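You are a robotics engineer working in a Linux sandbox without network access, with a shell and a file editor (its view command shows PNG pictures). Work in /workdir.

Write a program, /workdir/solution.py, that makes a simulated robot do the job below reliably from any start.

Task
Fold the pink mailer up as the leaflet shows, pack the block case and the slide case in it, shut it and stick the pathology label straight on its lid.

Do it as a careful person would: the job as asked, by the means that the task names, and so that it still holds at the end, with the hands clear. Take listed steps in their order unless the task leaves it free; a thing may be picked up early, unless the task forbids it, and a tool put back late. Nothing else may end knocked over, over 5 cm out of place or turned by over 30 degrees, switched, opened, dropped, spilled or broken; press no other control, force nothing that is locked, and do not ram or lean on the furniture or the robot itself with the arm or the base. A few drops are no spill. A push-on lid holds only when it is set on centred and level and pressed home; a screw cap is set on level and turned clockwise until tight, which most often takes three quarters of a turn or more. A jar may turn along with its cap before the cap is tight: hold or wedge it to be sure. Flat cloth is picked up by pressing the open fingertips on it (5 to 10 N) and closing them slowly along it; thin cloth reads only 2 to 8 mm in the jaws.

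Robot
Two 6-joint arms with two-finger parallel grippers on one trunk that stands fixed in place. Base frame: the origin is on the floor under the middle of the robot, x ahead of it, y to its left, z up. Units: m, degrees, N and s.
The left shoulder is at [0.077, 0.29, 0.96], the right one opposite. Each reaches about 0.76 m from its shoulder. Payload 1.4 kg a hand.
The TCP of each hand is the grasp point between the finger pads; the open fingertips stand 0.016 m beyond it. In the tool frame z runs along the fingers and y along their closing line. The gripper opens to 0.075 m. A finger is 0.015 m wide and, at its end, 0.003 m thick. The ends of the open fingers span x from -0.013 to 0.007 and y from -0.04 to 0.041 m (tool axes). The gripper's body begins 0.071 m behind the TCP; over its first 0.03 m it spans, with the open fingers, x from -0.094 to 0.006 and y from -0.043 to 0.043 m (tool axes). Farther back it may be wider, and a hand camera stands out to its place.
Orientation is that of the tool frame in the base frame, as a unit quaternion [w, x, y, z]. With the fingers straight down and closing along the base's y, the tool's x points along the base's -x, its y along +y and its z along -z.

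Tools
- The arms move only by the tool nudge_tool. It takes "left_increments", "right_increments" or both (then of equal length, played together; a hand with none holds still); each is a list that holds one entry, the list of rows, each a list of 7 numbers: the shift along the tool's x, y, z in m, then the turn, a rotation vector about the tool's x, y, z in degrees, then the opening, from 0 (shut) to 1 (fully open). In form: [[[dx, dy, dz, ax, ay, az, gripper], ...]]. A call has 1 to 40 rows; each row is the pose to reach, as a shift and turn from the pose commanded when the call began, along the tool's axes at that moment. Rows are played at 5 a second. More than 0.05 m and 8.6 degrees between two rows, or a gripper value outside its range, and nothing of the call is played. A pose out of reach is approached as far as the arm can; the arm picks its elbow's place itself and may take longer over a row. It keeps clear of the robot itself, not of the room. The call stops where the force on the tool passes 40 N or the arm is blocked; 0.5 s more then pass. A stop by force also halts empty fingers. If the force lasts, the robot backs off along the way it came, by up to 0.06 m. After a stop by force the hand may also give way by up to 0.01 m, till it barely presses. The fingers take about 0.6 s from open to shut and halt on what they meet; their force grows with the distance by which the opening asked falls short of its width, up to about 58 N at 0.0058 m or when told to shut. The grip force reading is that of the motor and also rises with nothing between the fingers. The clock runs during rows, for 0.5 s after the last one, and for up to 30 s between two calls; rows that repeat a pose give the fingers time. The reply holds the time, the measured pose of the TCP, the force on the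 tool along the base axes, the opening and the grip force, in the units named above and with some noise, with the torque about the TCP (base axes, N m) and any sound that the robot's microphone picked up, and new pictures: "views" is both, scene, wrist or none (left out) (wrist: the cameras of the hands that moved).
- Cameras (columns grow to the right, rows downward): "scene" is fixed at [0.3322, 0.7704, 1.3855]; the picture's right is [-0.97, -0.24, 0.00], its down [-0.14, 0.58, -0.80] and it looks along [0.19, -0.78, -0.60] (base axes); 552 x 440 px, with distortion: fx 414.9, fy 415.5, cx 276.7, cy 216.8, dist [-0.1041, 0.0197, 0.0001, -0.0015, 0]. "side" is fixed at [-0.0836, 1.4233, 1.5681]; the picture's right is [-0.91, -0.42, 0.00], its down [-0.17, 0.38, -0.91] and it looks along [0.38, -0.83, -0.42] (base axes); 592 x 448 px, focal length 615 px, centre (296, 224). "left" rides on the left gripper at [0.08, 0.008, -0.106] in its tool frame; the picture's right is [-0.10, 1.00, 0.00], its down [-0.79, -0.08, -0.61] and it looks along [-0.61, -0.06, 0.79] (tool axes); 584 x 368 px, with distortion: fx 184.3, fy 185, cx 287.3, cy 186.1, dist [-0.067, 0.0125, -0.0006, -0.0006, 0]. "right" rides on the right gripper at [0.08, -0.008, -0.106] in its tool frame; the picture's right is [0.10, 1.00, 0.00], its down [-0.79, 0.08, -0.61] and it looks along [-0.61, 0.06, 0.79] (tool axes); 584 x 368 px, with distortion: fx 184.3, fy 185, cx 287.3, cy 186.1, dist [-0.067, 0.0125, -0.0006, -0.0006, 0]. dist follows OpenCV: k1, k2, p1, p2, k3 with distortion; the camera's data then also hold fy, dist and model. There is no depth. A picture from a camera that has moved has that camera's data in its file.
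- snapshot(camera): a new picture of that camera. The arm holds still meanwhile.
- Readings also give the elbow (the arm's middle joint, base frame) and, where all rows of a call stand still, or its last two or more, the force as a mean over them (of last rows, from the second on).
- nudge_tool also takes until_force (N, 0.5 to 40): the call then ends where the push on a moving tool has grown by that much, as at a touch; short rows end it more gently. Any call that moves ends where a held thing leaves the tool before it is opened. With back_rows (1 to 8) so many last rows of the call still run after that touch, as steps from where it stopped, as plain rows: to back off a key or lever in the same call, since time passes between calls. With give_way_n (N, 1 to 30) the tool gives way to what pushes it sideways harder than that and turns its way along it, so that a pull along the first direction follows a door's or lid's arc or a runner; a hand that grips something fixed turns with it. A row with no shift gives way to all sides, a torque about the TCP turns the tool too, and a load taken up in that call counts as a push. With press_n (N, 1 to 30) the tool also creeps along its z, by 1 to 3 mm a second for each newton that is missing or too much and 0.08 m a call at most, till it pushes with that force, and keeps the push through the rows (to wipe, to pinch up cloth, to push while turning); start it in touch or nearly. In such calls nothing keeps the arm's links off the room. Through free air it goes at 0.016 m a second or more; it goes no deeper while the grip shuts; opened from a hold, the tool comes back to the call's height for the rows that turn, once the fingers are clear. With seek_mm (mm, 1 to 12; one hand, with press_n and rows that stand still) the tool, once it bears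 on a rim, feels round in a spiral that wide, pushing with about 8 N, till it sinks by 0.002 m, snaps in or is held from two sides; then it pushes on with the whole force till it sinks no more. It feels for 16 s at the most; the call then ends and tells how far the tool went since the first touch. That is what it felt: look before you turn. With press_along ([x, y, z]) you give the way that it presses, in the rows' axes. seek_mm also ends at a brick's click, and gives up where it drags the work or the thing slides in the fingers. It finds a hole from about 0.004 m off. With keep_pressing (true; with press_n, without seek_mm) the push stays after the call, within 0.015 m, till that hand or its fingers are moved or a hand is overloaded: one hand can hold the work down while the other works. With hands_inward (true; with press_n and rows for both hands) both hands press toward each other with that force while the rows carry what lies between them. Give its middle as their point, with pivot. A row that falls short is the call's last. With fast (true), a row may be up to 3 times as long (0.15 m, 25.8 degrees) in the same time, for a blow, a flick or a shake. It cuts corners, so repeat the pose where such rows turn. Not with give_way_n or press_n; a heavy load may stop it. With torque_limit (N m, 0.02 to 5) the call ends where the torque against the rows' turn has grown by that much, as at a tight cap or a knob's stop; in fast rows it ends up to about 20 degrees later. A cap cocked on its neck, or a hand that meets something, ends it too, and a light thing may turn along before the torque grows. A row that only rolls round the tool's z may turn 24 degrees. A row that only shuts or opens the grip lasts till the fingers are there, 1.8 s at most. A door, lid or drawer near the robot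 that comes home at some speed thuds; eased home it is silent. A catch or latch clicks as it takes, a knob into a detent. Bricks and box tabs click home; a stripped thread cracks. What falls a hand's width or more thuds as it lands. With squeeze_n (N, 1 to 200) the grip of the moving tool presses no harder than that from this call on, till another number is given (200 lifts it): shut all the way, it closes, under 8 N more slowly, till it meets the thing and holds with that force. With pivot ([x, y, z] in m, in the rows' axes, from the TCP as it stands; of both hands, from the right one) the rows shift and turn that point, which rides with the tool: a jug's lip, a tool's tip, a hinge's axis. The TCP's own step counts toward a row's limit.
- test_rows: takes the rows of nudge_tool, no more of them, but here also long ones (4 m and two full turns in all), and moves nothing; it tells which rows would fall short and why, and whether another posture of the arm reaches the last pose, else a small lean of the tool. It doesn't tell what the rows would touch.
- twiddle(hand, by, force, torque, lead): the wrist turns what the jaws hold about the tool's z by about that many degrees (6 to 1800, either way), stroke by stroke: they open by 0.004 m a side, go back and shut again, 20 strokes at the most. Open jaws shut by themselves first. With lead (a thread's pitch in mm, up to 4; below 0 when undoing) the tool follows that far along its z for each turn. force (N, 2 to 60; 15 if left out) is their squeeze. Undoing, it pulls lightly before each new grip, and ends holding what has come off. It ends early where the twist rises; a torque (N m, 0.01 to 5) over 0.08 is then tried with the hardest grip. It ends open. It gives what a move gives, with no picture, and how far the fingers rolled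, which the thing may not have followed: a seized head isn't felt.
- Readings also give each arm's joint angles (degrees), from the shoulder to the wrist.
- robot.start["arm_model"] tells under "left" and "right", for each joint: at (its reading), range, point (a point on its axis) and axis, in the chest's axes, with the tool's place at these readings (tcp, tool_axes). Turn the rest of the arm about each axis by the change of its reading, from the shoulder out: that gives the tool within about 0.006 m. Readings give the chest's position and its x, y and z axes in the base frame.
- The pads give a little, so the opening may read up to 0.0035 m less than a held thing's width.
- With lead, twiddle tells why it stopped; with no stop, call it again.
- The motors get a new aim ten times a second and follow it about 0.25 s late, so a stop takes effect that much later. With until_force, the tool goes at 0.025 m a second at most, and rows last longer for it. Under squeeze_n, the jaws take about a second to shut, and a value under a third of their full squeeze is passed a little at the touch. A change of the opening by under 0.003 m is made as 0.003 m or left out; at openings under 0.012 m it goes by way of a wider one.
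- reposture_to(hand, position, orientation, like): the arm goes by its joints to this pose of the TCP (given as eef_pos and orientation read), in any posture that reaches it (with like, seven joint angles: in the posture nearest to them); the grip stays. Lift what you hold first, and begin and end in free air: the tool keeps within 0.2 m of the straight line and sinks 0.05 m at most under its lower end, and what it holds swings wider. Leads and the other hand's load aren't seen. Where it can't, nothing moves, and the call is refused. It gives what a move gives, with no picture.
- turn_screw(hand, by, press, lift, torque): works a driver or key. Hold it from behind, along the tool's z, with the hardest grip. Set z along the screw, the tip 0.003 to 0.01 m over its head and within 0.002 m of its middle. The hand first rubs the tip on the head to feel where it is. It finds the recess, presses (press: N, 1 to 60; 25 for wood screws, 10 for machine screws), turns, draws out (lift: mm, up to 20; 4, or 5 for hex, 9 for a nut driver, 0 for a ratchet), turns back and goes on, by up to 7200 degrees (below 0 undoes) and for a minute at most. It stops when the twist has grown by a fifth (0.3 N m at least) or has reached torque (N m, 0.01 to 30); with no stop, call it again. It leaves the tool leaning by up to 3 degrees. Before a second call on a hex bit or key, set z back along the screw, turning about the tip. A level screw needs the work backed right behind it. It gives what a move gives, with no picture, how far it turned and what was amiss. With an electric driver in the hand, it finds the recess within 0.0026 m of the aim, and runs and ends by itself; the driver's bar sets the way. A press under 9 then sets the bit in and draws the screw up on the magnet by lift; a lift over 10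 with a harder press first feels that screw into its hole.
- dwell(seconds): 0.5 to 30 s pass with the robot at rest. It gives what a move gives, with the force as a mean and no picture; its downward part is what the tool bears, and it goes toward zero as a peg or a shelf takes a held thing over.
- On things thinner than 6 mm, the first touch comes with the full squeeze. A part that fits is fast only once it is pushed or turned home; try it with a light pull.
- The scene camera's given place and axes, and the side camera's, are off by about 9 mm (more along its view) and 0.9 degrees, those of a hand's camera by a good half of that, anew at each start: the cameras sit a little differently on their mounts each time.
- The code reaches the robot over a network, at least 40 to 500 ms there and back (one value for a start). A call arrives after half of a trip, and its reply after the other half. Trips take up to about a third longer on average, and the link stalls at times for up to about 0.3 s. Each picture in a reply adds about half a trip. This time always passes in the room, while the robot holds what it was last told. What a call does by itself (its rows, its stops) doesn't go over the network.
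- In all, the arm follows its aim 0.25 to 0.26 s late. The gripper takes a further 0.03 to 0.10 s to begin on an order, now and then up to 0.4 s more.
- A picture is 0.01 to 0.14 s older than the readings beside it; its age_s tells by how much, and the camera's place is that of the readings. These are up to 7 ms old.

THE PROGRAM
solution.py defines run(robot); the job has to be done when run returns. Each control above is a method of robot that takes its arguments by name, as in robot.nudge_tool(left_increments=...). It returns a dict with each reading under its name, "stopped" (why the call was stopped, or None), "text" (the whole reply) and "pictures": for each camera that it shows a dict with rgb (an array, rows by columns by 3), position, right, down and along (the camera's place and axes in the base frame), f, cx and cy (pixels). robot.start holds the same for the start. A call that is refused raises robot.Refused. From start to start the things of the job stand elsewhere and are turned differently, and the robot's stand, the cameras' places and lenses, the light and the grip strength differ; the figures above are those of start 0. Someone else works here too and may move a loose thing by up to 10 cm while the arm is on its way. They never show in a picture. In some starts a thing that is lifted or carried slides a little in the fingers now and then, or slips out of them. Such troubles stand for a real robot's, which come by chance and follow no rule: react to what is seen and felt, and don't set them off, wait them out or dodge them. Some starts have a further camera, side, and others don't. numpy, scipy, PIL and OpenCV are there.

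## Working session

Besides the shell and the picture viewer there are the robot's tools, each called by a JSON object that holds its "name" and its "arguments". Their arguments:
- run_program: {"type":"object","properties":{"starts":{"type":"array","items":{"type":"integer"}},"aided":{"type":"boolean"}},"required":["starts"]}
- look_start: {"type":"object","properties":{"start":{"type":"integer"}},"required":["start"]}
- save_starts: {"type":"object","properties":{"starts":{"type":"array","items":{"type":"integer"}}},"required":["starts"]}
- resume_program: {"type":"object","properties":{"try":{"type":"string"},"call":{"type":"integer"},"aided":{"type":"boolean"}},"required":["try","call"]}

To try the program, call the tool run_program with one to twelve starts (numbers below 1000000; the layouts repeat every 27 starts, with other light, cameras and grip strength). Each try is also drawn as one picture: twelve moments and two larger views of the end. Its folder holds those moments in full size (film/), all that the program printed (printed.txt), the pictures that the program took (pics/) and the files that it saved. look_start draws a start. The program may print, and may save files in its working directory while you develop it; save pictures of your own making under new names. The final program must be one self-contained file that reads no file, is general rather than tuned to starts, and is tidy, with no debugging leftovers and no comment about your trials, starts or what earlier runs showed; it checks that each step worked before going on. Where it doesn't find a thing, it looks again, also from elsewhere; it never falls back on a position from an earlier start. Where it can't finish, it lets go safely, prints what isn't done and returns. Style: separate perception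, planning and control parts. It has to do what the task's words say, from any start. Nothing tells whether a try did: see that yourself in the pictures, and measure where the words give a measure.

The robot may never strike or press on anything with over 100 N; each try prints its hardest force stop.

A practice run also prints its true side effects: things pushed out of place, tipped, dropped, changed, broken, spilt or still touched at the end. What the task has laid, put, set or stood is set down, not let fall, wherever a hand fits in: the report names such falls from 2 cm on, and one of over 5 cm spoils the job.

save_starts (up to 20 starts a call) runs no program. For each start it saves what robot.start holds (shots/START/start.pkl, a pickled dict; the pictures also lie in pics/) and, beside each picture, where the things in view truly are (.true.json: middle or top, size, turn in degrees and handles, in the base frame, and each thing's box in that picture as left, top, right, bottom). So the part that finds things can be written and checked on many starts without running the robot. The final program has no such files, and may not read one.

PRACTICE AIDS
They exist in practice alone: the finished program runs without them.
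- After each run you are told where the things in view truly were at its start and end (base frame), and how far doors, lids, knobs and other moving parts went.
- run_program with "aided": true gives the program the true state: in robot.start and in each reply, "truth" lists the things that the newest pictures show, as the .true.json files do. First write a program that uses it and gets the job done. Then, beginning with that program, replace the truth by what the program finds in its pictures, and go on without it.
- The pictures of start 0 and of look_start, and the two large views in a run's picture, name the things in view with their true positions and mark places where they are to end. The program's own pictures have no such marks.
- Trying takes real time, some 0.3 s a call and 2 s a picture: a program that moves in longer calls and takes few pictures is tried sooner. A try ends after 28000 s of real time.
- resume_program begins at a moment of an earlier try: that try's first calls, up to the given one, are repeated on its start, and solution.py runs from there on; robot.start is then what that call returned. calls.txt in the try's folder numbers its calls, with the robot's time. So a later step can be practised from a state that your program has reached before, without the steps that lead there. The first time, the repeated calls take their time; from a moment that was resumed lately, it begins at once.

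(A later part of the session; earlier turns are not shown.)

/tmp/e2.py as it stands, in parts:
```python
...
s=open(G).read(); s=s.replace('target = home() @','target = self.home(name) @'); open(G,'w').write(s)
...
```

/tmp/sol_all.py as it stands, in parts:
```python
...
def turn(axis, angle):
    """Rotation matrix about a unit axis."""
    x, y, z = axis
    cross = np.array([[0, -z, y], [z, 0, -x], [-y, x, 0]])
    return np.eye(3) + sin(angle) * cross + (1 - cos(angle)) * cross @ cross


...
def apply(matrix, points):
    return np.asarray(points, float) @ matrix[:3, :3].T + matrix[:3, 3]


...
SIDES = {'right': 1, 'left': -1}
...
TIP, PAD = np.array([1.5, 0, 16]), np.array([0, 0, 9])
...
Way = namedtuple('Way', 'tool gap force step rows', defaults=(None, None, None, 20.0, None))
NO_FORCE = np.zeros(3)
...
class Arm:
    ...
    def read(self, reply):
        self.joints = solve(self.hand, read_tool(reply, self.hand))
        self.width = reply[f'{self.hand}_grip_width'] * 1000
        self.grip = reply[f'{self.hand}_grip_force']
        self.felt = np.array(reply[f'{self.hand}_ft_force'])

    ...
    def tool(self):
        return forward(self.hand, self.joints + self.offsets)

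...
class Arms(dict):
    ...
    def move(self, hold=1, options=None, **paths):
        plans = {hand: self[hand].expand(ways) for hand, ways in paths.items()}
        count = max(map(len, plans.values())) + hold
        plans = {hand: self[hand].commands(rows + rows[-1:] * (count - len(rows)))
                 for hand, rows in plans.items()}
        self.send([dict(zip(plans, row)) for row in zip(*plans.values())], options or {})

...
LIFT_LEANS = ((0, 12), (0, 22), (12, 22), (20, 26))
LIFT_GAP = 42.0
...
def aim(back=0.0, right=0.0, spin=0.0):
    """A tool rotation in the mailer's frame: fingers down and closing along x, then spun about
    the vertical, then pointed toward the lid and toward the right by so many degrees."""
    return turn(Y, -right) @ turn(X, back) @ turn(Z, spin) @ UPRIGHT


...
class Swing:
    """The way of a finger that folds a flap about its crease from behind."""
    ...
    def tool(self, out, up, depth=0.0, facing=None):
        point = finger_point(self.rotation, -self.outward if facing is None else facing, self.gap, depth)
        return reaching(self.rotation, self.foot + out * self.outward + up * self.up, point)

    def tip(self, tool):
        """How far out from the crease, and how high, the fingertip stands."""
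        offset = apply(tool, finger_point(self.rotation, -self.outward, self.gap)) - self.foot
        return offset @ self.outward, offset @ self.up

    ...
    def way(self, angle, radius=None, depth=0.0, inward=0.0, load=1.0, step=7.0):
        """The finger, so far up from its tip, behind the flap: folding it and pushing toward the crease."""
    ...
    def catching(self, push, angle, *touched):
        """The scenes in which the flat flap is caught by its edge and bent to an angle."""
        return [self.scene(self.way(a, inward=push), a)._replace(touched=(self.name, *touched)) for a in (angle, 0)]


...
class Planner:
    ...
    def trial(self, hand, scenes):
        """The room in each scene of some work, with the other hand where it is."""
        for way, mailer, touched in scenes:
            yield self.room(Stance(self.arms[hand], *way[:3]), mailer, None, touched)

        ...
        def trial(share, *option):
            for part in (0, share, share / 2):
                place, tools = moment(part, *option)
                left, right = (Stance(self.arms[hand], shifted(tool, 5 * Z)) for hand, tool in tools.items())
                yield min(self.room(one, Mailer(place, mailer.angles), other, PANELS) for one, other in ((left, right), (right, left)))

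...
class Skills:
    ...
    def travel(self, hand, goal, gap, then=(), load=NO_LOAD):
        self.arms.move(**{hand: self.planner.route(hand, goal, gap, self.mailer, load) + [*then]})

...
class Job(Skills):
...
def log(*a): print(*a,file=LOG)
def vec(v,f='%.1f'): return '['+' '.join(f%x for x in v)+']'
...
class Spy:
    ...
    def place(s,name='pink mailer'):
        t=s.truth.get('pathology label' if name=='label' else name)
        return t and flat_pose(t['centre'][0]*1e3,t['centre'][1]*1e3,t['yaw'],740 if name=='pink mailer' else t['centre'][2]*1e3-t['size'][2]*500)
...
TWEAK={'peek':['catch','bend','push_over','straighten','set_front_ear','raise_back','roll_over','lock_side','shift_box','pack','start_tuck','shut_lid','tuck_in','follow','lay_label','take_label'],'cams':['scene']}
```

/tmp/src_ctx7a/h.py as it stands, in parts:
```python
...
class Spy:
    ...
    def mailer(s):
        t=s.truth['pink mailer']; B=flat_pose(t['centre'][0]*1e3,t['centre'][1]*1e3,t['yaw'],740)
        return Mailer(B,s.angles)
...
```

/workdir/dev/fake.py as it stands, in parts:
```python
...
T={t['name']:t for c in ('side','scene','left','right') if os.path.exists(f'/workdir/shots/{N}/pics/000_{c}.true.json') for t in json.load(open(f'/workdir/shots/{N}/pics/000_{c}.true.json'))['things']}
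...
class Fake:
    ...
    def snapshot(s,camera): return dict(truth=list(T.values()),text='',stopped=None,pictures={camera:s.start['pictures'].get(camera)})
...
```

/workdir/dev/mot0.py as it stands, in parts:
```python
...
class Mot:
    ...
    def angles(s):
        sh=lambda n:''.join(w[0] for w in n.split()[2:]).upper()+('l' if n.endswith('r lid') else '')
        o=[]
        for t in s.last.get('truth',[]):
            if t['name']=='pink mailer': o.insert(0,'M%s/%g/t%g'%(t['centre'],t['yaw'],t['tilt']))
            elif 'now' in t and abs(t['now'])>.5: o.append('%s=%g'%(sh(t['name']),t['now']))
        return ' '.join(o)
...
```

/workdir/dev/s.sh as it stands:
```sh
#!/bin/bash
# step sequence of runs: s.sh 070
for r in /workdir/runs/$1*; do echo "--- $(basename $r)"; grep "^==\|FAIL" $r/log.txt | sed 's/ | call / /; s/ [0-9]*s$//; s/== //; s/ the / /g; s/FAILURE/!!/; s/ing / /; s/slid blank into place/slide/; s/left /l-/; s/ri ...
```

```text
truly, parts that move: pink mailer front wall turns from 90 (shut) to 0 (open) degrees: 0 at the start, 0 to 145.5 on the way, 91.2 at the end; pink mailer right front ear turns from 90 (shut) to 0 (open) degrees: -0 at the start, -25.1 to 160.9 on the way, 89.5 at the end; pink mailer left front ear turns from 90 (shut) to 0 (open) degrees: -0 at the start, -26 to 157.3 on the way, 89.5 at the end; pink mailer right outer wall turns from 90 (shut) to 0 (open) degrees: -0 at the start, -0.1 to 90.6 on the way, 89.6 at the end; pink mailer right wall top turns from 90 (shut) to 0 (open) degrees: -0 at the start, -0.3 to 97.5 on the way, 94.6 at the end; pink mailer left outer wall turns from 90 (shut) to 0 (open) degrees: -0 at the start, -0 to 90.4 on the way, 89.6 at the end; pink mailer right inner wall turns from 90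 (shut) to 0 (open) degrees: -0 at the start, -0.3 to 109.8 on the way, 84.8 at the end; pink mailer back wall turns from 90 (shut) to 0 (open) degrees: -0 at the start, -0.2 to 90.2 on the way, 89.4 at the end
Stopped: folding the right wing did not work. Not done: folding the right wing, folding the left wing, shutting the lid, peeling the label off, laying the label on the lid, pressing the label down.

start 24: the program ran to its end; ended at 1015 s after 625 calls; force stops 0; side effects: none; picture: runs/077_start24/film.png
truly, at the start (base frame, m): pink mailer middle [0.487, 0.24, 0.741], turned -67.0 degrees; block case middle [0.583, -0.13, 0.758], turned -97.0 degrees; pink mailer inside top [0.491, 0.241, 0.743], turned -67.0 degrees; slide case middle [0.511, -0.121, 0.757], turned -97.0 degrees; pathology label middle [0.683, -0.141, 0.823], turned -97.0 degrees; pink mailer front wall middle [0.411, 0.208, 0.741], turned to 0.0 degrees (shut 90.0, open 0.0); pink mailer left front ear middle [0.372, 0.303, 0.741], turned to -0.0 degrees (shut 90.0, open 0.0); pink mailer right front ear middle [0.452, 0.114, 0.741], turned to -0.0 degrees (shut 90.0, open 0.0); pink mailer left outer wall middle [0.443, 0.346, 0.741], turned to -0.0 degrees (shut 90.0, open 0.0); pink mailer left wall top middle [0.429, 0.378, 0.741], turned to -0.0 degrees (shut 90.0, open 0.0); pink mailer right outer wall middle [0.532, 0.134, 0.741], turned to -0.0 degrees (shut 90.0, open 0.0); pink mailer left inner wall middle [0.416, 0.409, 0.741], turned to -0.0 degrees (shut 90.0, open 0.0); pink mailer right wall top middle [0.545, 0.102, 0.741], turned to -0.0 degrees (shut 90.0, open 0.0); pink mailer right inner wall middle [0.559, 0.07, 0.741], turned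 to -0.0 degrees (shut 90.0, open 0.0); pink mailer back wall middle [0.564, 0.272, 0.741], turned to -0.0 degrees (shut 90.0, open 0.0); pink mailer left back ear middle [0.523, 0.366, 0.741], turned to 0.0 degrees (shut 90.0, open 0.0)
truly, at the end (base frame, m): pink mailer middle [0.406, 0.054, 0.741], turned -86.0 degrees; block case middle [0.409, 0.028, 0.753], turned -174.0 degrees; pink mailer inside top [0.41, 0.054, 0.743], turned -86.0 degrees; slide case middle [0.404, 0.086, 0.752], turned -176.0 degrees; pathology label middle [0.406, 0.035, 0.804], turned -86.0 degrees; pink mailer left wall top middle [0.4, 0.134, 0.805], turned to 81.2 degrees (shut 90.0, open 0.0); pink mailer left front ear middle [0.371, 0.132, 0.772], turned to 89.5 degrees (shut 90.0, open 0.0); pink mailer left outer wall middle [0.4, 0.137, 0.773], turned to 89.6 degrees (shut 90.0, open 0.0); pink mailer left inner wall middle [0.4, 0.13, 0.775], turned to 98.1 degrees (shut 90.0, open 0.0); pink mailer left lid wing middle [0.402, 0.124, 0.779], turned to 94.7 degrees (shut 90.0, open 0.0); pink mailer left back ear middle [0.428, 0.136, 0.771], turned to 89.5 degrees (shut 90.0, open 0.0); pink mailer right wall top middle [0.411, -0.026, 0.805], turned to 81.5 degrees (shut 90.0, open 0.0); pink mailer right front ear middle [0.382, -0.028, 0.772], turned to 89.5 degrees (shut 90.0, open 0.0); pink mailer right outer wall middle [0.412, -0.029, 0.773], turned to 89.6 degrees (shut 90.0, open 0.0); pink mailer lid middle [0.406, 0.054, 0.802], turned to 91.5 degrees (shut 90.0, open 0.0); pink mailer front wall middle [0.354, 0.05, 0.773], turned to 89.2 degrees (shut 90.0, open 0.0)
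truly, parts that move: pink mailer front wall turns from 90 (shut) to 0 (open) degrees: 0 at the start, 0 to 145.4 on the way, 89.2 at the end; pink mailer left front ear turns from 90 (shut) to 0 (open) degrees: -0 at the start, -25.9 to 158.7 on the way, 89.5 at the end; pink mailer right front ear turns from 90 (shut) to 0 (open) degrees: -0 at the start, -24.9 to 162.1 on the way, 89.5 at the end; pink mailer left outer wall turns from 90 (shut) to 0 (open) degrees: -0 at the start, -0 to 90.4 on the way, 89.6 at the end; pink mailer left wall top turns from 90 (shut) to 0 (open) degrees: -0 at the start, -0 to 99.3 on the way, 81.2 at the end; pink mailer right outer wall turns from 90 (shut) to 0 (open) degrees: -0 at the start, -0 to 90.6 on the way, 89.6 at the end; pink mailer left inner wall turns from 90 (shut) to 0 (open) degrees: -0 at the start, -0 to 99.3 on the way, 98.1 at the end; pink mailer right wall top turns from 90 (shut) to 0 (open) degrees: -0 at the start, -0 to 98 on the way, 81.5 at the end
```

```bash
cd /workdir
mkdir -p bak/077 && cp src/*.py bak/077/; for s in 16 3 19 26; do W=60 dev/s.sh 077_start$s | tail -1 | cut -c1-2000 | sed 's/.*bend l-back ear up/…/' | cut -c1-900; echo; done
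```

```text
… 175;fold l-back ear 185;fold r-front ear 206;bend r-back ear up 219; !! mailer has moved approach<hold_down<hold_floor;bend r-back ear up 230;bend r-back ear up 245;bend r-back ear up 255;bend r-back ear up 265;bend r-back ear up 275; !! bend r-back ear up did not work ;end call 289 527s M(441 110 1|-94 t0) F=82 RFE=96 LFE=93 LBE;

… 154;fold l-back ear 166;fold r-front ear 185;bend r-back ear up 198; !! mailer has moved approach<hold_down<hold_floor;bend r-back ear up 209;bend r-back ear up 224;slide 236;bend r-back ear up 246;bend r-back ear up 261;bend r-back ear up 273; !! bend r-back ear up did not work ;end call 289 495s M(414 178 1|-90 t0) F=82 RFE=95 LFE=92 LBE;

… 148;fold l-back ear 158;fold r-front ear 179;bend r-back ear up 192;bend r-back ear up 206;bend r-back ear up 216;fold r-back ear 226;mak back and r-walls 245;mak l-wall 310;slid box into place 340;pack block case 362;pack slide case 387;fold tuck flap 411;fold r-wing 431;fold l-wing 450;shutt lid 480; !! tuck flap has slipped from finger tuck_in<shut_lid;shutt lid 510;shutt lid 573; !! lid is too far down for tuck flap to pass front wall tuc;shutt lid 582; !! lid is too far down for tuck flap to pass front wall tuc;shutt lid 591; !! lid is too far down for tuck flap to pass front wall tuc;shutt lid 600; !! lid is too far down for tuck flap to pass front wall tuc; !! shutt lid did not work ;end call 612 1016s M(451 5 1|-94 t0) F=91? B=91? Lid=55? Tk=;

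… 145;fold l-back ear 157;fold r-front ear 178;bend r-back ear up 191;bend r-back ear up 205;bend r-back ear up 215;bend r-back ear up 225;bend r-back ear up 235;bend r-back ear up 245;fold r-back ear 255;slide 274;mak back and r-walls 284;mak l-wall 355;pack block case 389;pack slide case 420;fold tuck flap 451;fold r-wing 470;fold r-wing 487;slid box into place 512;fold r-wing 519;fold r-wing 543;fold r-wing 568;fold r-wing 593; !! fold r-wing did not work ;end call 614 1058s M(440 22 1|-92 t0) F=91? B=89? Tk=48 RFE=;
```

```bash
cd /workdir && for s in 16 3; do awk '/== bending the right back/{n++} n==1' runs/077_start$s/log.txt | grep -v "park" | cut -c1-190 | head -14; grep "THING" runs/077_start$s/log.txt | tail -3 | cut -c1-100; echo; done
```

```text
== bending the right back ear up | call 219 404s
   choose 16 fit_beside<hold_down<hold_floor 152 [] [153. 162.  20. 436.  62.  16.  23. 191. 188. 213. 198.]
   220 let_up<hold_down L[-47 23 29] e[2.1 -1.2 1.3] F[0 1 -2] w0.0 g40
   221 travel<approach L[-24 21 20] e[0.8 -2.6 -0.9] F[0 1 2] w0.0 g40
 SEE#31 0.83 0s [430.5 106.6 -94.0] moved[14.0 7.6 0.0]-2.7 F=83 RFE=95 LFE=93 LBE=99
   true M(441 110 2|-94 t0) F=82 RFE=96 LFE=93 LBE=98 | err [4.2 -10.2 -2.3]0.0  
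 FAILURE the mailer has moved approach<hold_down<hold_floor
   224 let_go<withdraw L[-55 14 60] e[-1.4 0.7 -3.9] F[1 0 -0] w20.0
   228 travel<visit L[14 23 105] e[0.8 -4.1 -1.1] F[-0 -1 -1] w20.0
 SEE#32 0.86 1s [429.2 105.8 -94.0] moved[0.9 -1.3 0.0]-0.1 F=82 RFE=97 LFE=92 LBE=99
   true M(441 110 2|-94 t0) F=82 RFE=96 LFE=93 LBE=98 | err [5.0 -11.5 -2.3]-0.0  
 THING#7 block case 0.55 [602.6 -130.1 745.0]-99.3 err[5.5 -8.7 -3.0]-0.3
 THING#8 slide case 0.33 [532.3 -119.0 745.6]-98.3 err[5.3 -7.9 -2.4]0.7
 THING#9 label 0.72 [697.1 -151.7 822.3]-98.7 err[11.9 -13.2 -0.7]0.3

== bending the right back ear up | call 198 352s
   choose 14 fit_beside<hold_down<hold_floor 152 [] [150. 160.  20. 473.  62.  14.  29. 274. 267. 283. 263.]
   199 let_up<hold_down L[-50 27 28] e[2.2 2.5 0.3] F[-1 2 -0] w0.0 g42
   200 travel<approach L[-24 21 18] e[1.0 -3.4 -3.0] F[0 0 0] w0.0 g42
 SEE#28 0.79 0s [422.6 157.7 -93.7] moved[13.0 0.6 0.0]-2.4 F=82 RFE=95 LFE=92 LBE=94
   true M(422 166 2|-93 t0) F=82 RFE=96 LFE=92 LBE=93 | err [8.3 1.1 -2.9]-0.7  
 FAILURE the mailer has moved approach<hold_down<hold_floor
   203 let_go<withdraw L[-52 21 59] e[0.8 -0.5 -4.5] F[-0 -0 -1] w20.0
   207 travel<visit L[14 23 105] e[0.5 -4.6 -0.8] F[0 -3 0] w20.0
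 SEE#29 0.86 1s [421.2 156.3 -94.0] moved[1.4 -1.3 0.0]-0.2 F=81 RFE=97 RO=3 LFE=91 LBE=94
   true M(422 166 2|-93 t0) F=82 RFE=96 LFE=92 LBE=93 | err [9.7 -0.3 -2.9]-1.0  
 THING#9 block case 0.58 [549.9 -149.4 744.3]-97.3 err[12.7 -2.8 -3.7]-1.3
 THING#10 slide case 0.48 [479.0 -139.7 743.1]-97.2 err[33.3 -22.6 -4.9]-1.2
 THING#11 label 0.23 [647.2 -164.2 820.8]-97.0 err[16.8 -5.0 -2.2]-1.0
```

```bash
cd /workdir && ls -l --time-style=full-iso solution.py runs/077_start*/film.png runs/077_start13/ck_* | awk '{print substr($7,1,8),$9}' | sort | sed -n '1,3p;$p'; for s in 16 3 26; do echo "## $s"; awk '/== bending the right back/{n++} n==2||n==3' runs/077_start$s/log.txt | grep -v "park\|visit\|hold_\|let_\|approach" | sed 's/<start_ear//; s/w42.[0-9]//; s/w41.[0-9]//' | cut -c1-150 | head -22; done
```

```text
00:00:00 runs/077_start13/film.png
00:00:00 runs/077_start14/film.png
00:00:00 runs/077_start15/film.png
15:34:32 runs/077_start13/ck_571.pkl
## 16
== bending the right back ear up | call 230 423s
 SEE#33 0.78 0s [428.8 105.2 -93.7] moved[0.6 -0.3 0.0]0.3 F=83 RFE=97 LFE=90 LBE=99
   true M(441 110 2|-94 t0) F=82 RFE=96 LFE=93 LBE=98 | err [5.6 -11.8 -2.3]0.3  LFE=-3
   236 travel<catch R[116 71 6] e[1.2 -7.7 -1.8] F[1 -1 6]  || M(441 110|-94 t0) RFE=96
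   238 catch R[102 68 8] e[-7.4 -10.6 1.5] F[7 -2 5]  || 
   240 catch R[102 68 7] e[-7.3 -10.9 0.6] F[7 -1 8]  || 
   242 catch R[70 57 37] e[-16.2 -22.8 -12.2] F[2 -2 0]  || 
   243 rise R[114 76 47] e[-1.3 -3.2 -5.6] F[1 0 -1] 
 SEE#34 0.81 1s [429.7 107.8 -93.7] moved[-2.0 0.4 0.0]0.4 F=82 RFE=94 LFE=92 LBE=99
   true M(441 110 1|-94 t0) F=82 RFE=96 LFE=93 LBE=98 | err [3.0 -11.1 -2.3]0.3  
== bending the right back ear up | call 245 448s
   248 travel<catch R[117 77 13] e[1.7 0.8 5.3] F[1 -1 7]  || 
   250 catch R[81 57 14] e[-28.3 -18.7 0.7] F[2 -4 1]  || 
   252 catch R[69 60 44] e[-16.8 -16.3 -11.4] F[3 -3 -1]  || 
   253 rise R[115 75 53] e[0.1 -1.4 -6.1] F[-1 -1 -0] 
 SEE#35 0.82 1s [429.2 108.3 -93.7] moved[-0.5 -0.6 0.0]-0.0 F=82 RFE=93 LFE=92 LBE=99
   true M(441 110 1|-94 t0) F=82 RFE=96 LFE=93 LBE=98 | err [2.5 -11.6 -2.3]0.3  RFE=-3
## 3
== bending the right back ear up | call 209 370s
 SEE#30 0.78 0s [421.3 157.4 -94.0] moved[-1.1 0.0 0.0]-0.0 F=82 RFE=97 RO=3 LFE=92 LBE=92
   true M(422 166 2|-93 t0) F=82 RFE=96 LFE=92 LBE=93 | err [8.6 -0.2 -2.9]-1.0  
   215 travel<catch R[121 64 5] e[5.7 -14.8 -2.8] F[4 -4 7]  || M(422 166|-93 t0)
   217 catch R[101 64 7] e[-8.3 -14.6 1.5] F[8 -2 6]  || 
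   219 catch R[101 64 7] e[-7.9 -15.0 1.1] F[8 -2 8]  || 
   221 catch R[71 55 35] e[-15.2 -24.3 -13.4] F[2 -3 1]  || 
   222 rise R[113 76 46] e[-1.6 -3.0 -5.2] F[-0 -0 -1] 
 SEE#31 0.79 1s [425.5 158.7 -94.0] moved[-2.7 4.1 0.0]-0.0 F=80 RFE=93 LFE=91 LBE=93
   true M(422 166 1|-93 t0) F=82 RFE=95 LFE=92 LBE=93 | err [7.1 3.9 -2.9]-1.0  
== bending the right back ear up | call 224 395s
   227 travel<catch R[121 75 6] e[6.2 -4.1 -2.6] F[1 -0 7]  || 
   229 catch R[103 71 8] e[-6.3 -8.1 1.4] F[7 -1 4]  || 
   231 catch R[103 70 7] e[-6.3 -8.6 0.6] F[8 -2 7]  || 
   233 catch R[69 54 34] e[-16.9 -25.1 -14.4] F[3 -3 0]  || 
   234 rise R[114 77 44] e[-1.4 -2.5 -8.3] F[1 -1 -1] 
 SEE#32 0.77 1s [425.7 159.4 -93.9] moved[-0.6 0.2 0.0]0.1 F=79 RFE=93 LFE=91 LBE=93
   true M(422 166 1|-93 t0) F=82 RFE=95 LFE=92 LBE=93 | err [6.4 4.1 -2.9]-0.9  
== sliding the blank into place | call 236 412s
   choose 20 stroke<slide 1 [1, 20, array([-95., 170.,   3.]), array([115.,   0.,   3.])] [108. 288.  20.  50.  58.  34.  83. 338. 331. 347. 327.]
   238 travel<slide L[-95 171 30] e[-0.2 0.5 1.7] F[-1 1 1] w0.0 g42
   239 travel<slide R[120 -3 21] e[4.8 -3.0 -7.0] F[-1 3 -1] w0.0 g38
## 26
== bending the right back ear up | call 205 378s
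   208 travel<catch R[121 73 5] e[6.1 -6.2 -2.9] F[0 -2 5]  || 
   210 catch R[104 70 7] e[-5.2 -8.7 0.8] F[8 -2 5]  || 
   212 catch R[70 54 33] e[-15.9 -25.5 -15.8] F[2 -3 0]  || 
   213 rise R[112 76 45] e[-3.0 -3.5 -6.7] F[-1 -1 -1] 
 SEE#28 0.80 1s [448.9 77.2 -92.4] moved[-0.2 -1.4 0.0]0.1 F=84 RFE=93 RBE=-3 LFE=92 LBE=97
   true M(447 70 1|-94 t0) F=85 RFE=94 LFE=92 LBE=97 | err [-7.3 1.4 -2.4]1.6  RBE=-3
== bending the right back ear up | call 215 394s
   218 travel<catch R[121 75 5] e[5.6 -4.5 -3.0] F[2 -2 5]  || 
   220 catch R[104 71 7] e[-5.1 -7.8 0.8] F[7 -3 4]  || 
   222 catch R[70 55 33] e[-16.2 -24.5 -14.9] F[2 -2 1]  || 
   223 rise R[114 76 46] e[-1.3 -3.3 -5.7] F[0 -0 -0] 
 SEE#29 0.82 1s [449.1 77.1 -92.5] moved[0.0 0.1 0.0]-0.1 F=84 RFE=93 RBE=-3 LFE=91 LBE=97
   true M(447 70 1|-94 t0) F=85 RFE=94 LFE=92 LBE=97 | err [-7.3 1.6 -2.4]1.5  RBE=-3
```

```bash
cd /workdir && cat > dev/catches.py <<'EOF'
import re,sys,glob
pat=sys.argv[1]
for run in sys.argv[2:]:
  for f in sorted(glob.glob(f'/workdir/runs/{run}*/log.txt')):
    L=open(f).read().split('\n'); step=''; cur=[]; place=''; err=''
    for i,l in enumerate(L):
        if l.startswith('=='): step=l
        if ' SEE#' in l and '[' in l: place=l.split('[')[1].split(']')[0]
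        if pat not in step: continue
        if re.search(r'\d (travel<)?catch',l):
            ms=re.findall(r'([LR])\[([^\]]*)\] e\[([^\]]*)\] F\[([^\]]*)\] w([\d.]+)',l); m=[m for m in ms if float(m[4])>35]
            if m: cur.append(m[0]); last=l
        elif cur and 'rise' in l:
            got=re.findall(r'[RL](?:BE|FE|O)=\d+|F=\d+',last.split('||')[-1])
            r=lambda s:','.join('%.0f'%float(x) for x in s.split())
            print(f.split('/')[-2][1:].replace('_start',':'),r(place)[:-4],cur[0][0],'z%s'%cur[0][1].split()[2],'|'.join(r(c[2])+' F'+r(c[3]) for c in cur[:-1]),'=>',*got); cur=[]
EOF
python3 dev/catches.py "right back ear up" 077; echo;  python3 dev/catches.py "left back ear up" 077
```

```text
77:13 418,53 R z3 3,-3,-1 F1,-2,6|-6,-7,1 F8,-1,4 => RBE=52
77:14 418,74 R z7 4,-3,-0 F2,-4,6|-5,-7,2 F7,-3,4|-5,-7,1 F6,0,8 => RBE=5
77:14 419,76 R z7 3,-2,-0 F1,-2,4|-4,-6,2 F6,1,5|-4,-6,1 F6,1,7 => RBE=62
77:15 424,72 R z7 4,1,-1 F1,-0,5|-6,-4,2 F5,1,4|-6,-4,1 F7,-1,7 =>
77:15 424,74 R z7 5,-3,-0 F2,-4,5|-5,-6,2 F6,-2,4|-4,-6,1 F6,0,9 => RBE=45
77:16 429,105 R z6 1,-8,-2 F1,-1,6|-7,-11,2 F7,-2,5|-7,-11,1 F7,-1,8 =>
77:16 430,108 R z13 2,1,5 F1,-1,7|-28,-19,1 F2,-4,1 =>
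77:16 429,108 R z13 2,1,6 F2,-1,7|-30,-19,1 F1,-2,-0 =>
77:16 430,108 R z13 2,2,5 F2,-1,6|-29,-21,-0 F2,-3,0 =>
77:16 430,108 R z13 3,1,5 F2,-2,5|-30,-19,1 F2,-2,-0 =>
77:18 419,153 R z5 5,-3,-3 F0,0,6|-7,-8,1 F6,-1,4 => RBE=41
77:19 414,153 R z8 5,-1,-0 F1,0,6|-4,-7,1 F7,-1,5 =>
77:19 416,152 R z8 5,-4,-0 F2,-1,7|-4,-8,1 F6,-2,3 => RBE=3
77:19 416,153 R z8 5,-4,-0 F1,-3,7|-4,-9,0 F8,-2,5 => RBE=57
77:21 420,59 R z7 2,-3,-0 F1,2,7|-4,-6,1 F6,-2,5 => RBE=43
77:22 418,88 R z7 2,-2,-0 F1,1,7|-4,-4,1 F6,1,4|-4,-5,1 F7,1,8 => RBE=45
77:24 419,87 R z5 3,-3,-2 F1,-0,7|-7,-7,1 F7,0,5 => RBE=47
77:26 448,75 R z6 7,-5,-3 F0,-0,5|-7,-9,1 F8,-3,6 =>
77:26 450,77 R z5 6,-6,-3 F0,-2,5|-5,-9,1 F8,-2,5 =>
77:26 449,77 R z5 6,-4,-3 F2,-2,5|-5,-8,1 F7,-3,4 =>
77:26 449,77 R z5 6,-6,-3 F1,-1,6|-5,-9,1 F8,-3,6 =>
77:26 450,77 R z6 6,-7,-3 F1,-1,6|-6,-11,0 F7,-2,5 => RBE=3
77:26 450,77 R z6 5,-6,-3 F-0,-2,6|-6,-9,0 F7,-2,8 => RBE=49
77:3 421,157 R z5 6,-15,-3 F4,-4,7|-8,-15,2 F8,-2,6|-8,-15,1 F8,-2,8 =>
77:3 426,159 R z6 6,-4,-3 F1,-0,7|-6,-8,1 F7,-1,4|-6,-9,1 F8,-2,7 =>
77:3 413,170 R z6 5,-2,-2 F2,-1,5|-6,-9,1 F7,-1,3|-6,-9,0 F8,-2,6 =>
77:3 416,170 R z6 8,-5,-2 F4,-3,6|-7,-7,2 F5,1,5|-7,-8,1 F8,-1,7 =>
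77:3 418,170 R z6 5,0,-2 F0,-0,7|-6,-5,2 F5,2,4|-7,-6,1 F6,3,8 =>
77:9 440,114 R z9 6,-3,-0 F0,-0,6|-9,-10,1 F7,-3,5 => RBE=30

77:13 420,56 L z4 -3,-0,-0 F0,-1,6|7,-2,1 F-6,-2,4 => LBE=32
77:13 420,52 L z4 -1,-4,-0 F1,-3,5|5,-5,1 F-7,-0,5 => LBE=62
77:14 419,77 L z4 -2,-2,-0 F1,-1,6|5,-5,1 F-6,-2,5 => LBE=37
77:15 424,75 L z4 -2,-1,0 F-0,-1,7|6,-3,1 F-7,-3,4 => LBE=39
77:16 424,122 L z4 -2,-2,0 F0,1,7|6,-4,1 F-6,-0,6 => LBE=38
77:18 422,154 L z3 -0,-2,-1 F0,-1,6|1,-2,1 F-7,3,8 => LBE=40
77:19 417,155 L z2 -1,-3,-2 F0,1,6|1,-4,-0 F-7,1,8 => LBE=40
77:21 414,70 L z4 -2,-2,-0 F1,0,7|5,-4,1 F-6,-0,4 => LBE=43
77:22 417,97 L z4 -2,-2,-0 F-0,-1,6|5,-3,1 F-6,-2,3 => LBE=43
77:24 419,90 L z6 -2,-3,2 F0,-2,6|5,-6,1 F-5,-1,3 => LBE=48
77:26 455,76 L z9 -2,-7,0 F-0,-1,5|-2,-7,1 F-8,-0,8|7,-9,1 F-7,-0,6 => LBE=32
77:3 420,172 L z4 -2,-5,-0 F0,-0,6|-1,-6,0 F-7,1,9|6,-7,1 F-5,0,4 => LBE=46
77:9 445,122 L z4 -1,-2,-0 F1,-1,6|6,-3,1 F-6,-2,6 => LBE=36
```

```bash
cd /workdir && cat > dev/x1.py <<'EOF'
RESUME='077_start3/ck_224'; TWEAK={'n':226}
def rot_err(job,hand):
    a=job.arms[hand]; B=job.mailer.place[:3,:3]
    return vec(np.degrees(Rotation.from_matrix(B.T@a.tool[:3,:3]@a.goal[:3,:3].T@B).as_rotvec()))
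def pos_err(job,hand):
    a=job.arms[hand]; B=job.mailer.place[:3,:3]
    return vec(B.T@(apply(a.tool,TIP)-apply(a.goal,TIP)),'%.0f')+'F'+vec(B.T@a.felt,'%.0f')
def probe(job,hand,back,tilt,spin,anchor,push,y=76):
    sign=SIDES[hand]; name=f'{hand} back ear'; self=job
    swing=Swing(job.mailer,name,(128.3*sign,y),aim(back,-sign*tilt,spin*sign),LIFT_GAP,anchor)
    room=min(job.planner.trial(hand,swing.catching(6,60)))
    arm,length,line=job.arms[hand],swing.length,swing.outward+swing.skew; o=[]
    self.travel(hand, swing.tool(length + 6, 18), swing.gap, then=[Way(swing.tool(length + 6, 5), step=8), Way(swing.tool(length + 6, 0), force=-3 * Z, rows=3)])
    swing.foot = swing.foot + swing.tip(arm.tool)[1] * Z
    force = -3 * Z - (push + 1) * line
    self.arms.move(**{hand: [Way(swing.tool(length, 0), force=-3 * Z - 2 * line, rows=3), Way(force=force, rows=3)]})
    o.append(pos_err(job,hand)+rot_err(job,hand)+' up%.1f'%swing.tip(arm.tool)[1])
    for ways in ([swing.way(1, inward=push, load=0.3)._replace(rows=3),swing.way(6, inward=push)._replace(rows=3)],[swing.way(11,inward=push)._replace(rows=2)]):
        self.arms.move(**{hand:ways}); SPY.snapshot(camera=hand); o.append('up%.1f a%.1f'%(swing.tip(arm.tool)[1],SPY.angles[name]))
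        if SPY.angles[name]>3.5: break
    o.append(pos_err(job,hand))
    self.arms.move(**{hand:[Way(swing.tool(length+8,8),force=NO_FORCE,rows=2)]})
    print((back,tilt,spin,anchor,push),'room%.0f'%room,*o)
def work(job):
    A=(-25,40)
    print([('%.0f'%min(job.planner.trial('right',Swing(job.mailer,'right back ear',(128.3,76),aim(b,-t),LIFT_GAP,A).catching(6,60)))) for b,t in LIFT_LEANS])
    for v in [(0,12,0,A,6),(0,22,0,A,6),(12,22,0,A,6),(12,22,-7,A,6),(6,22,-7,A,6),(0,22,-7,A,6),(0,22,7,A,6),(-6,22,7,A,6),(0,22,0,(-25,76),6),(12,22,0,(-25,76),6),(0,22,0,A,4),(0,22,0,A,9),(0,32,0,A,6),(6,32,-7,A,6),(0,40,0,A,6)]:
        try: probe(job,'right',*v)
        except Failure as e: print(v,e)
Job.work=work; Job.withdraw=lambda s:None
EOF
./mk dev/x1.py; timeout 100 python3 dev/fake.py 3 2>&1 | cut -c1-110 | head -5
```

```text
['-110', '-110', '17', '20']
(0, 12, 0, (-25, 40), 6) a place is out of the right arm's reach
(0, 22, 0, (-25, 40), 6) room-110 [-0 -0 0]F[-0 1 -0][-0.0 -0.0 0.0] up0.0 up5.1 a-0.0 up9.2 a-0.0 [-0 0 -0]F[
(12, 22, 0, (-25, 40), 6) room17 [-0 0 0]F[-0 1 -0][0.0 0.0 -0.0] up0.0 up5.1 a-0.0 up9.2 a-0.0 [-0 -0 -0]F[-0
(12, 22, -7, (-25, 40), 6) room20 [-0 0 -0]F[-0 1 -0][-0.0 -0.0 -0.0] up-0.0 up5.1 a-0.0 up9.2 a-0.0 [-0 -0 0]
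```

```bash
cd /workdir && python3 - <<'EOF'
s=open('dev/x1.py').read()
s=s.replace("push,y=76):","push,heading=0,y=76):").replace("aim(back,-sign*tilt,spin*sign),LIFT_GAP,anchor)\n    room","turn(Z,-sign*heading)@aim(back,-sign*tilt,spin*sign),LIFT_GAP,anchor)\n    room").replace("print((back,tilt,spin,anchor,push),","print((back,tilt,spin,anchor[1],push,heading),")
s=s.replace("    arm,length,line=","    if room<0: return print((back,tilt,spin,heading),'no room')\n    arm,length,line=")
i=s.index("    for v in ["); j=s.index("\n",i)
s=s[:i]+"    for v in [(12,22,0,A,6),(12,22,-8,A,6),(12,22,-16,A,6),(12,22,8,A,6),(12,22,0,(-25,76),6),(12,22,0,A,4),(12,22,0,A,9),(0,32,0,A,6),(4,30,0,A,6),(0,26,0,A,6,15),(0,26,0,A,6,25),(0,26,0,(-25,76),6,25),(4,26,0,A,6,15),(0,34,0,A,6,15),(0,40,0,A,6),(12,22,0,A,6)]:"+s[j:]
open('dev/x1.py','w').write(s)
EOF
./mk dev/x1.py; timeout 100 python3 dev/fake.py 3 2>&1 | cut -c1-40 | tr '\n' ';'
```

```text
['-110', '-110', '17', '20'];(12, 22, 0, 40, 6, 0) room17 [-0 0 0]F[-;(12, 22, -8, 40, 6, 0) room20 [-0 -0 0]F;(12, 22, -16, 40, 6, 0) room20 [-0 0 -0];(12, 22, 8, 40, 6, 0) room17 [0 -0 -0]F[;(12, 22, 0, 76, 6, 0) room17 [-0 0 0]F[-;(12, 22, 0, 40, 4, 0) room17 [-0 0 0]F[-;(12, 22, 0, 40, 9, 0) room17 [-0 0 0]F[-;(0, 32, 0, 40, 6, 0) room20 [0 -0 -0]F[-;(4, 30, 0, 40, 6, 0) room20 [-0 -0 0]F[-;(0, 26, 0, 40, 6, 15) room20 [-0 -0 0]F[;(0, 26, 0, 40, 6, 25) room20 [-0 -0 -0]F;(0, 26, 0, 76, 6, 25) room20 [-0 -0 -0]F;(4, 26, 0, 40, 6, 15) room20 [0 -0 0]F[-;(0, 34, 0, 40, 6, 15) room20 [0 -0 0]F[-;(0, 40, 0, 40, 6, 0) room20 [-0 -0 -0]F[;(12, 22, 0, 40, 6, 0) room17 [-0 0 0]F[-;
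```

{"name": "resume_program", "arguments": {"try": "077_start3", "call": 224, "aided": true}}

```text
start 3: the program ran to its end; ended at 540 s after 112 calls; force stops 0; side effects: post box is still touched; picture: runs/078_start3/film.png
truly, at the start (base frame, m): pink mailer middle [0.431, 0.208, 0.741], turned -58.0 degrees; block case middle [0.554, -0.137, 0.758], turned -96.0 degrees; pink mailer inside top [0.434, 0.211, 0.743], turned -58.0 degrees; slide case middle [0.482, -0.129, 0.757], turned -96.0 degrees; pathology label middle [0.654, -0.148, 0.823], turned -96.0 degrees; pink mailer front wall middle [0.361, 0.165, 0.741], turned to 0.0 degrees (shut 90.0, open 0.0); pink mailer left front ear middle [0.308, 0.252, 0.741], turned to -0.0 degrees (shut 90.0, open 0.0); pink mailer right front ear middle [0.417, 0.078, 0.741], turned to -0.0 degrees (shut 90.0, open 0.0); pink mailer left outer wall middle [0.37, 0.306, 0.741], turned to -0.0 degrees (shut 90.0, open 0.0); pink mailer right outer wall middle [0.492, 0.111, 0.741], turned to -0.0 degrees (shut 90.0, open 0.0); pink mailer left wall top middle [0.351, 0.335, 0.741], turned to -0.0 degrees (shut 90.0, open 0.0); pink mailer right wall top middle [0.511, 0.082, 0.741], turned to -0.0 degrees (shut 90.0, open 0.0); pink mailer left inner wall middle [0.333, 0.364, 0.741], turned to -0.0 degrees (shut 90.0, open 0.0); pink mailer back wall middle [0.502, 0.253, 0.741], turned to -0.0 degrees (shut 90.0, open 0.0); pink mailer right inner wall middle [0.529, 0.053, 0.741], turned to -0.0 degrees (shut 90.0, open 0.0); pink mailer left back ear middle [0.446, 0.339, 0.741], turned to 0.0 degrees (shut 90.0, open 0.0)
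truly, at the end (base frame, m): pink mailer middle [0.423, 0.167, 0.741], turned -92.0 degrees; block case middle [0.554, -0.137, 0.758], turned -96.0 degrees; pink mailer inside top [0.427, 0.167, 0.743], turned -92.0 degrees; slide case middle [0.505, -0.108, 0.757], turned -96.0 degrees; pathology label middle [0.654, -0.148, 0.823], turned -96.0 degrees; pink mailer right back ear middle [0.5, 0.062, 0.742], turned to 1.2 degrees (shut 90.0, open 0.0); pink mailer back wall middle [0.506, 0.164, 0.742], turned to 0.2 degrees (shut 90.0, open 0.0); pink mailer left front ear middle [0.392, 0.248, 0.774], turned to 92.4 degrees (shut 90.0, open 0.0); pink mailer right outer wall middle [0.418, 0.052, 0.743], turned to 2.2 degrees (shut 90.0, open 0.0); pink mailer left back ear middle [0.507, 0.243, 0.764], turned to 93.3 degrees (shut 90.0, open 0.0); pink mailer right wall top middle [0.417, 0.018, 0.744], turned to 1.5 degrees (shut 90.0, open 0.0); pink mailer front wall middle [0.367, 0.17, 0.772], turned to 81.7 degrees (shut 90.0, open 0.0); pink mailer left outer wall middle [0.427, 0.282, 0.742], turned to 0.3 degrees (shut 90.0, open 0.0); pink mailer right inner wall middle [0.415, -0.016, 0.747], turned to 1.3 degrees (shut 90.0, open 0.0); pink mailer right lid wing middle [0.583, 0.066, 0.742], turned to 0.4 degrees (shut 90.0, open 0.0); pink mailer right front ear middle [0.386, 0.091, 0.774], turned to 95.3 degrees (shut 90.0, open 0.0)
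truly, parts that move: pink mailer front wall turns from 90 (shut) to 0 (open) degrees: 0 at the start, 0 to 145.8 on the way, 81.7 at the end; pink mailer left front ear turns from 90 (shut) to 0 (open) degrees: -0 at the start, -26.4 to 157.4 on the way, 92.4 at the end; pink mailer right front ear turns from 90 (shut) to 0 (open) degrees: -0 at the start, -25.9 to 162.2 on the way, 95.3 at the end; pink mailer left outer wall turns from 90 (shut) to 0 (open) degrees: -0 at the start, -0 to 0.5 on the way, 0.3 at the end; pink mailer right outer wall turns from 90 (shut) to 0 (open) degrees: -0 at the start, -0 to 2.3 on the way, 2.2 at the end; pink mailer left wall top turns from 90 (shut) to 0 (open) degrees: -0 at the start, -0 to 0.4 on the way, 0.4 at the end; pink mailer right wall top turns from 90 (shut) to 0 (open) degrees: -0 at the start, -0 to 1.5 on the way, 1.5 at the end; pink mailer left inner wall turns from 90 (shut) to 0 (open) degrees: -0 at the start, -0 to 0.5 on the way, 0.5 at the end
['-110', '-110', '17', '20']
(12, 22, 0, 40, 6, 0) room17 [-6 -9 1]F[8 -1 5][-0.9 -0.1 0.5] up1.2 up4.1 a0.2 up4.4 a0.5 [-6 -7 -5]F[5 1 -1]
(12, 22, -8, 40, 6, 0) room20 [-6 -9 1]F[7 -1 5][-1.1 -0.2 0.6] up1.0 up3.9 a1.2 up4.3 a1.5 [-6 -7 -5]F[5 -0 -1]
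(12, 22, -16, 40, 6, 0) room20 [-6 -10 1]F[6 -2 4][-1.0 0.1 0.5] up1.2 up4.4 a1.7 up4.8 a2.0 [-6 -8 -4]F[6 -0 -1]
(12, 22, 8, 40, 6, 0) room17 [-6 -8 1]F[7 -3 4][-1.1 -0.0 0.4] up1.2 up4.3 a1.5 up4.6 a1.5 [-6 -7 -5]F[4 1 -2]
(12, 22, 0, 76, 6, 0) room17 [-6 -6 2]F[6 -0 4][-0.4 0.1 0.4] up1.5 up4.9 a2.3 up5.4 a2.6 [-6 -4 -4]F[6 -0 -2]
(12, 22, 0, 40, 4, 0) room17 [-6 -7 1]F[4 -1 4][-0.9 -0.1 0.4] up1.1 up4.0 a1.1 up9.3 a7.6 [-6 -6 0]F[2 3 -1]
(12, 22, 0, 40, 9, 0) room17 [-8 -10 2]F[10 -1 3][-0.9 0.1 0.8] up2.0 up4.7 a0.9 up5.2 a1.2 [-8 -8 -4]F[7 2 -1]
(0, 32, 0, 40, 6, 0) room20 [-7 -6 2]F[5 3 6][-0.3 -0.1 0.5] up1.8 up4.4 a0.4 up4.8 a0.7 [-7 -5 -4]F[4 2 -1]
(4, 30, 0, 40, 6, 0) room20 [-7 -9 2]F[6 -0 4][-0.9 -0.2 0.5] up1.8 up4.7 a1.4 up5.1 a1.7 [-6 -7 -4]F[5 0 -1]
(0, 26, 0, 40, 6, 15) room20 [-7 -7 2]F[6 -1 3][-0.5 -0.2 0.4] up1.7 up5.3 a2.4 up5.8 a2.7 [-7 -6 -3]F[4 2 -1]
(0, 26, 0, 40, 6, 25) room20 [-7 -11 1]F[8 -1 4][-1.0 0.1 0.8] up1.4 up7.0 a4.3 [-7 -9 2]F[6 -1 -1]
(0, 26, 0, 76, 6, 25) room20 [-7 -5 2]F[6 -2 3][-0.2 -0.0 0.3] up1.7 up4.6 a0.9 up5.1 a1.2 [-6 -3 -4]F[5 1 -2]
(4, 26, 0, 40, 6, 15) room20 [-7 -8 1]F[7 -1 6][-0.6 0.2 0.4] up1.2 up4.0 a1.1 up4.4 a1.5 [-7 -6 -5]F[5 0 -2]
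(0, 34, 0, 40, 6, 15) room20 [-7 -8 1]F[8 -1 3][-0.7 -0.1 0.5] up1.3 up4.3 a1.3 up4.6 a1.6 [-7 -6 -5]F[4 1 -2]
(0, 40, 0, 40, 6, 0) room20 [-7 -5 1]F[7 -1 5][-0.4 -0.3 0.3] up1.3 up4.3 a1.3 up4.7 a1.6 [-7 -4 -5]F[5 1 -1]
(12, 22, 0, 40, 6, 0) room17 [-7 -7 1]F[7 -1 4][-0.9 0.0 0.4] up1.3 up4.0 a1.1 up5.8 a3.0 [-7 -5 -3]F[4 2 0]
```

```bash
cd /workdir && ls runs/078_start3/pics | tail -42 | head -8; python3 - <<'EOF'
import cv2,glob,numpy as np
f=sorted(glob.glob('/workdir/runs/078_start3/pics/*right.png'))[-31:]
ims=[cv2.resize(cv2.imread(f[i])[100:260,200:400],None,fx=3,fy=3,interpolation=cv2.INTER_CUBIC) for i in (1,15)]
cv2.imwrite('/workdir/v/a.png',np.hstack(ims))
EOF
```

```text
303_right.json
303_right.png
305_right.json
305_right.png
311_right.json
311_right.png
313_right.json
313_right.png
```

View /workdir/v/a.png

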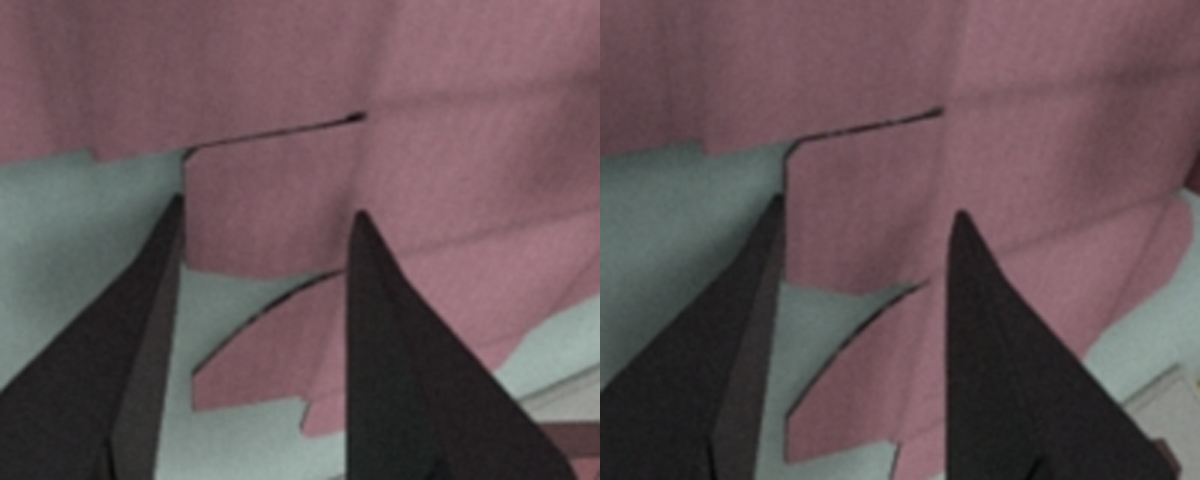

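```bash
cd /workdir && python3 - <<'EOF'
s=open('dev/x1.py').read()
i=s.index("    for ways in ("); j=s.index("    self.arms.move(**{hand:[Way(swing.tool(length+8,8)")
s=s[:i]+'''    for ways in ([swing.way(1, inward=push, load=0.3)._replace(rows=3),swing.way(6, inward=push)._replace(rows=3),swing.way(14,inward=push,step=4)],[swing.way(18,inward=push,step=4)],[swing.way(22,inward=push,step=4)]):
        self.arms.move(**{hand:ways}); SPY.snapshot(camera=hand); o.append('| a%.0f'%(SPY.angles[name])+pos_err(job,hand))
        if SPY.angles[name]>8 or swing.tip(arm.tool)[0]<length-14: break
'''+s[j:]
s=s.replace("+rot_err(job,hand)+' up%.1f'%swing.tip(arm.tool)[1]","").replace("'room%.0f'%room,","")
open('dev/x1.py','w').write(s)
EOF
./mk dev/x1.py; timeout 100 python3 dev/fake.py 3 2>&1 | head -3
```

```text
['-110', '-110', '17', '20']
(12, 22, 0, 40, 6, 0) [-0 0 0]F[-0 1 -0] | a-0[0 -0 0]F[-0 1 -0] | a-0[-0 0 0]F[-0 1 -0] | a-0[-0 0 0]F[-0 1 -0]
(12, 22, -8, 40, 6, 0) [-0 -0 0]F[-0 1 -0] | a-0[0 -0 0]F[-0 1 -0] | a-0[0 0 -0]F[-0 1 -0] | a-0[-0 0 -0]F[-0 1 -0]
```

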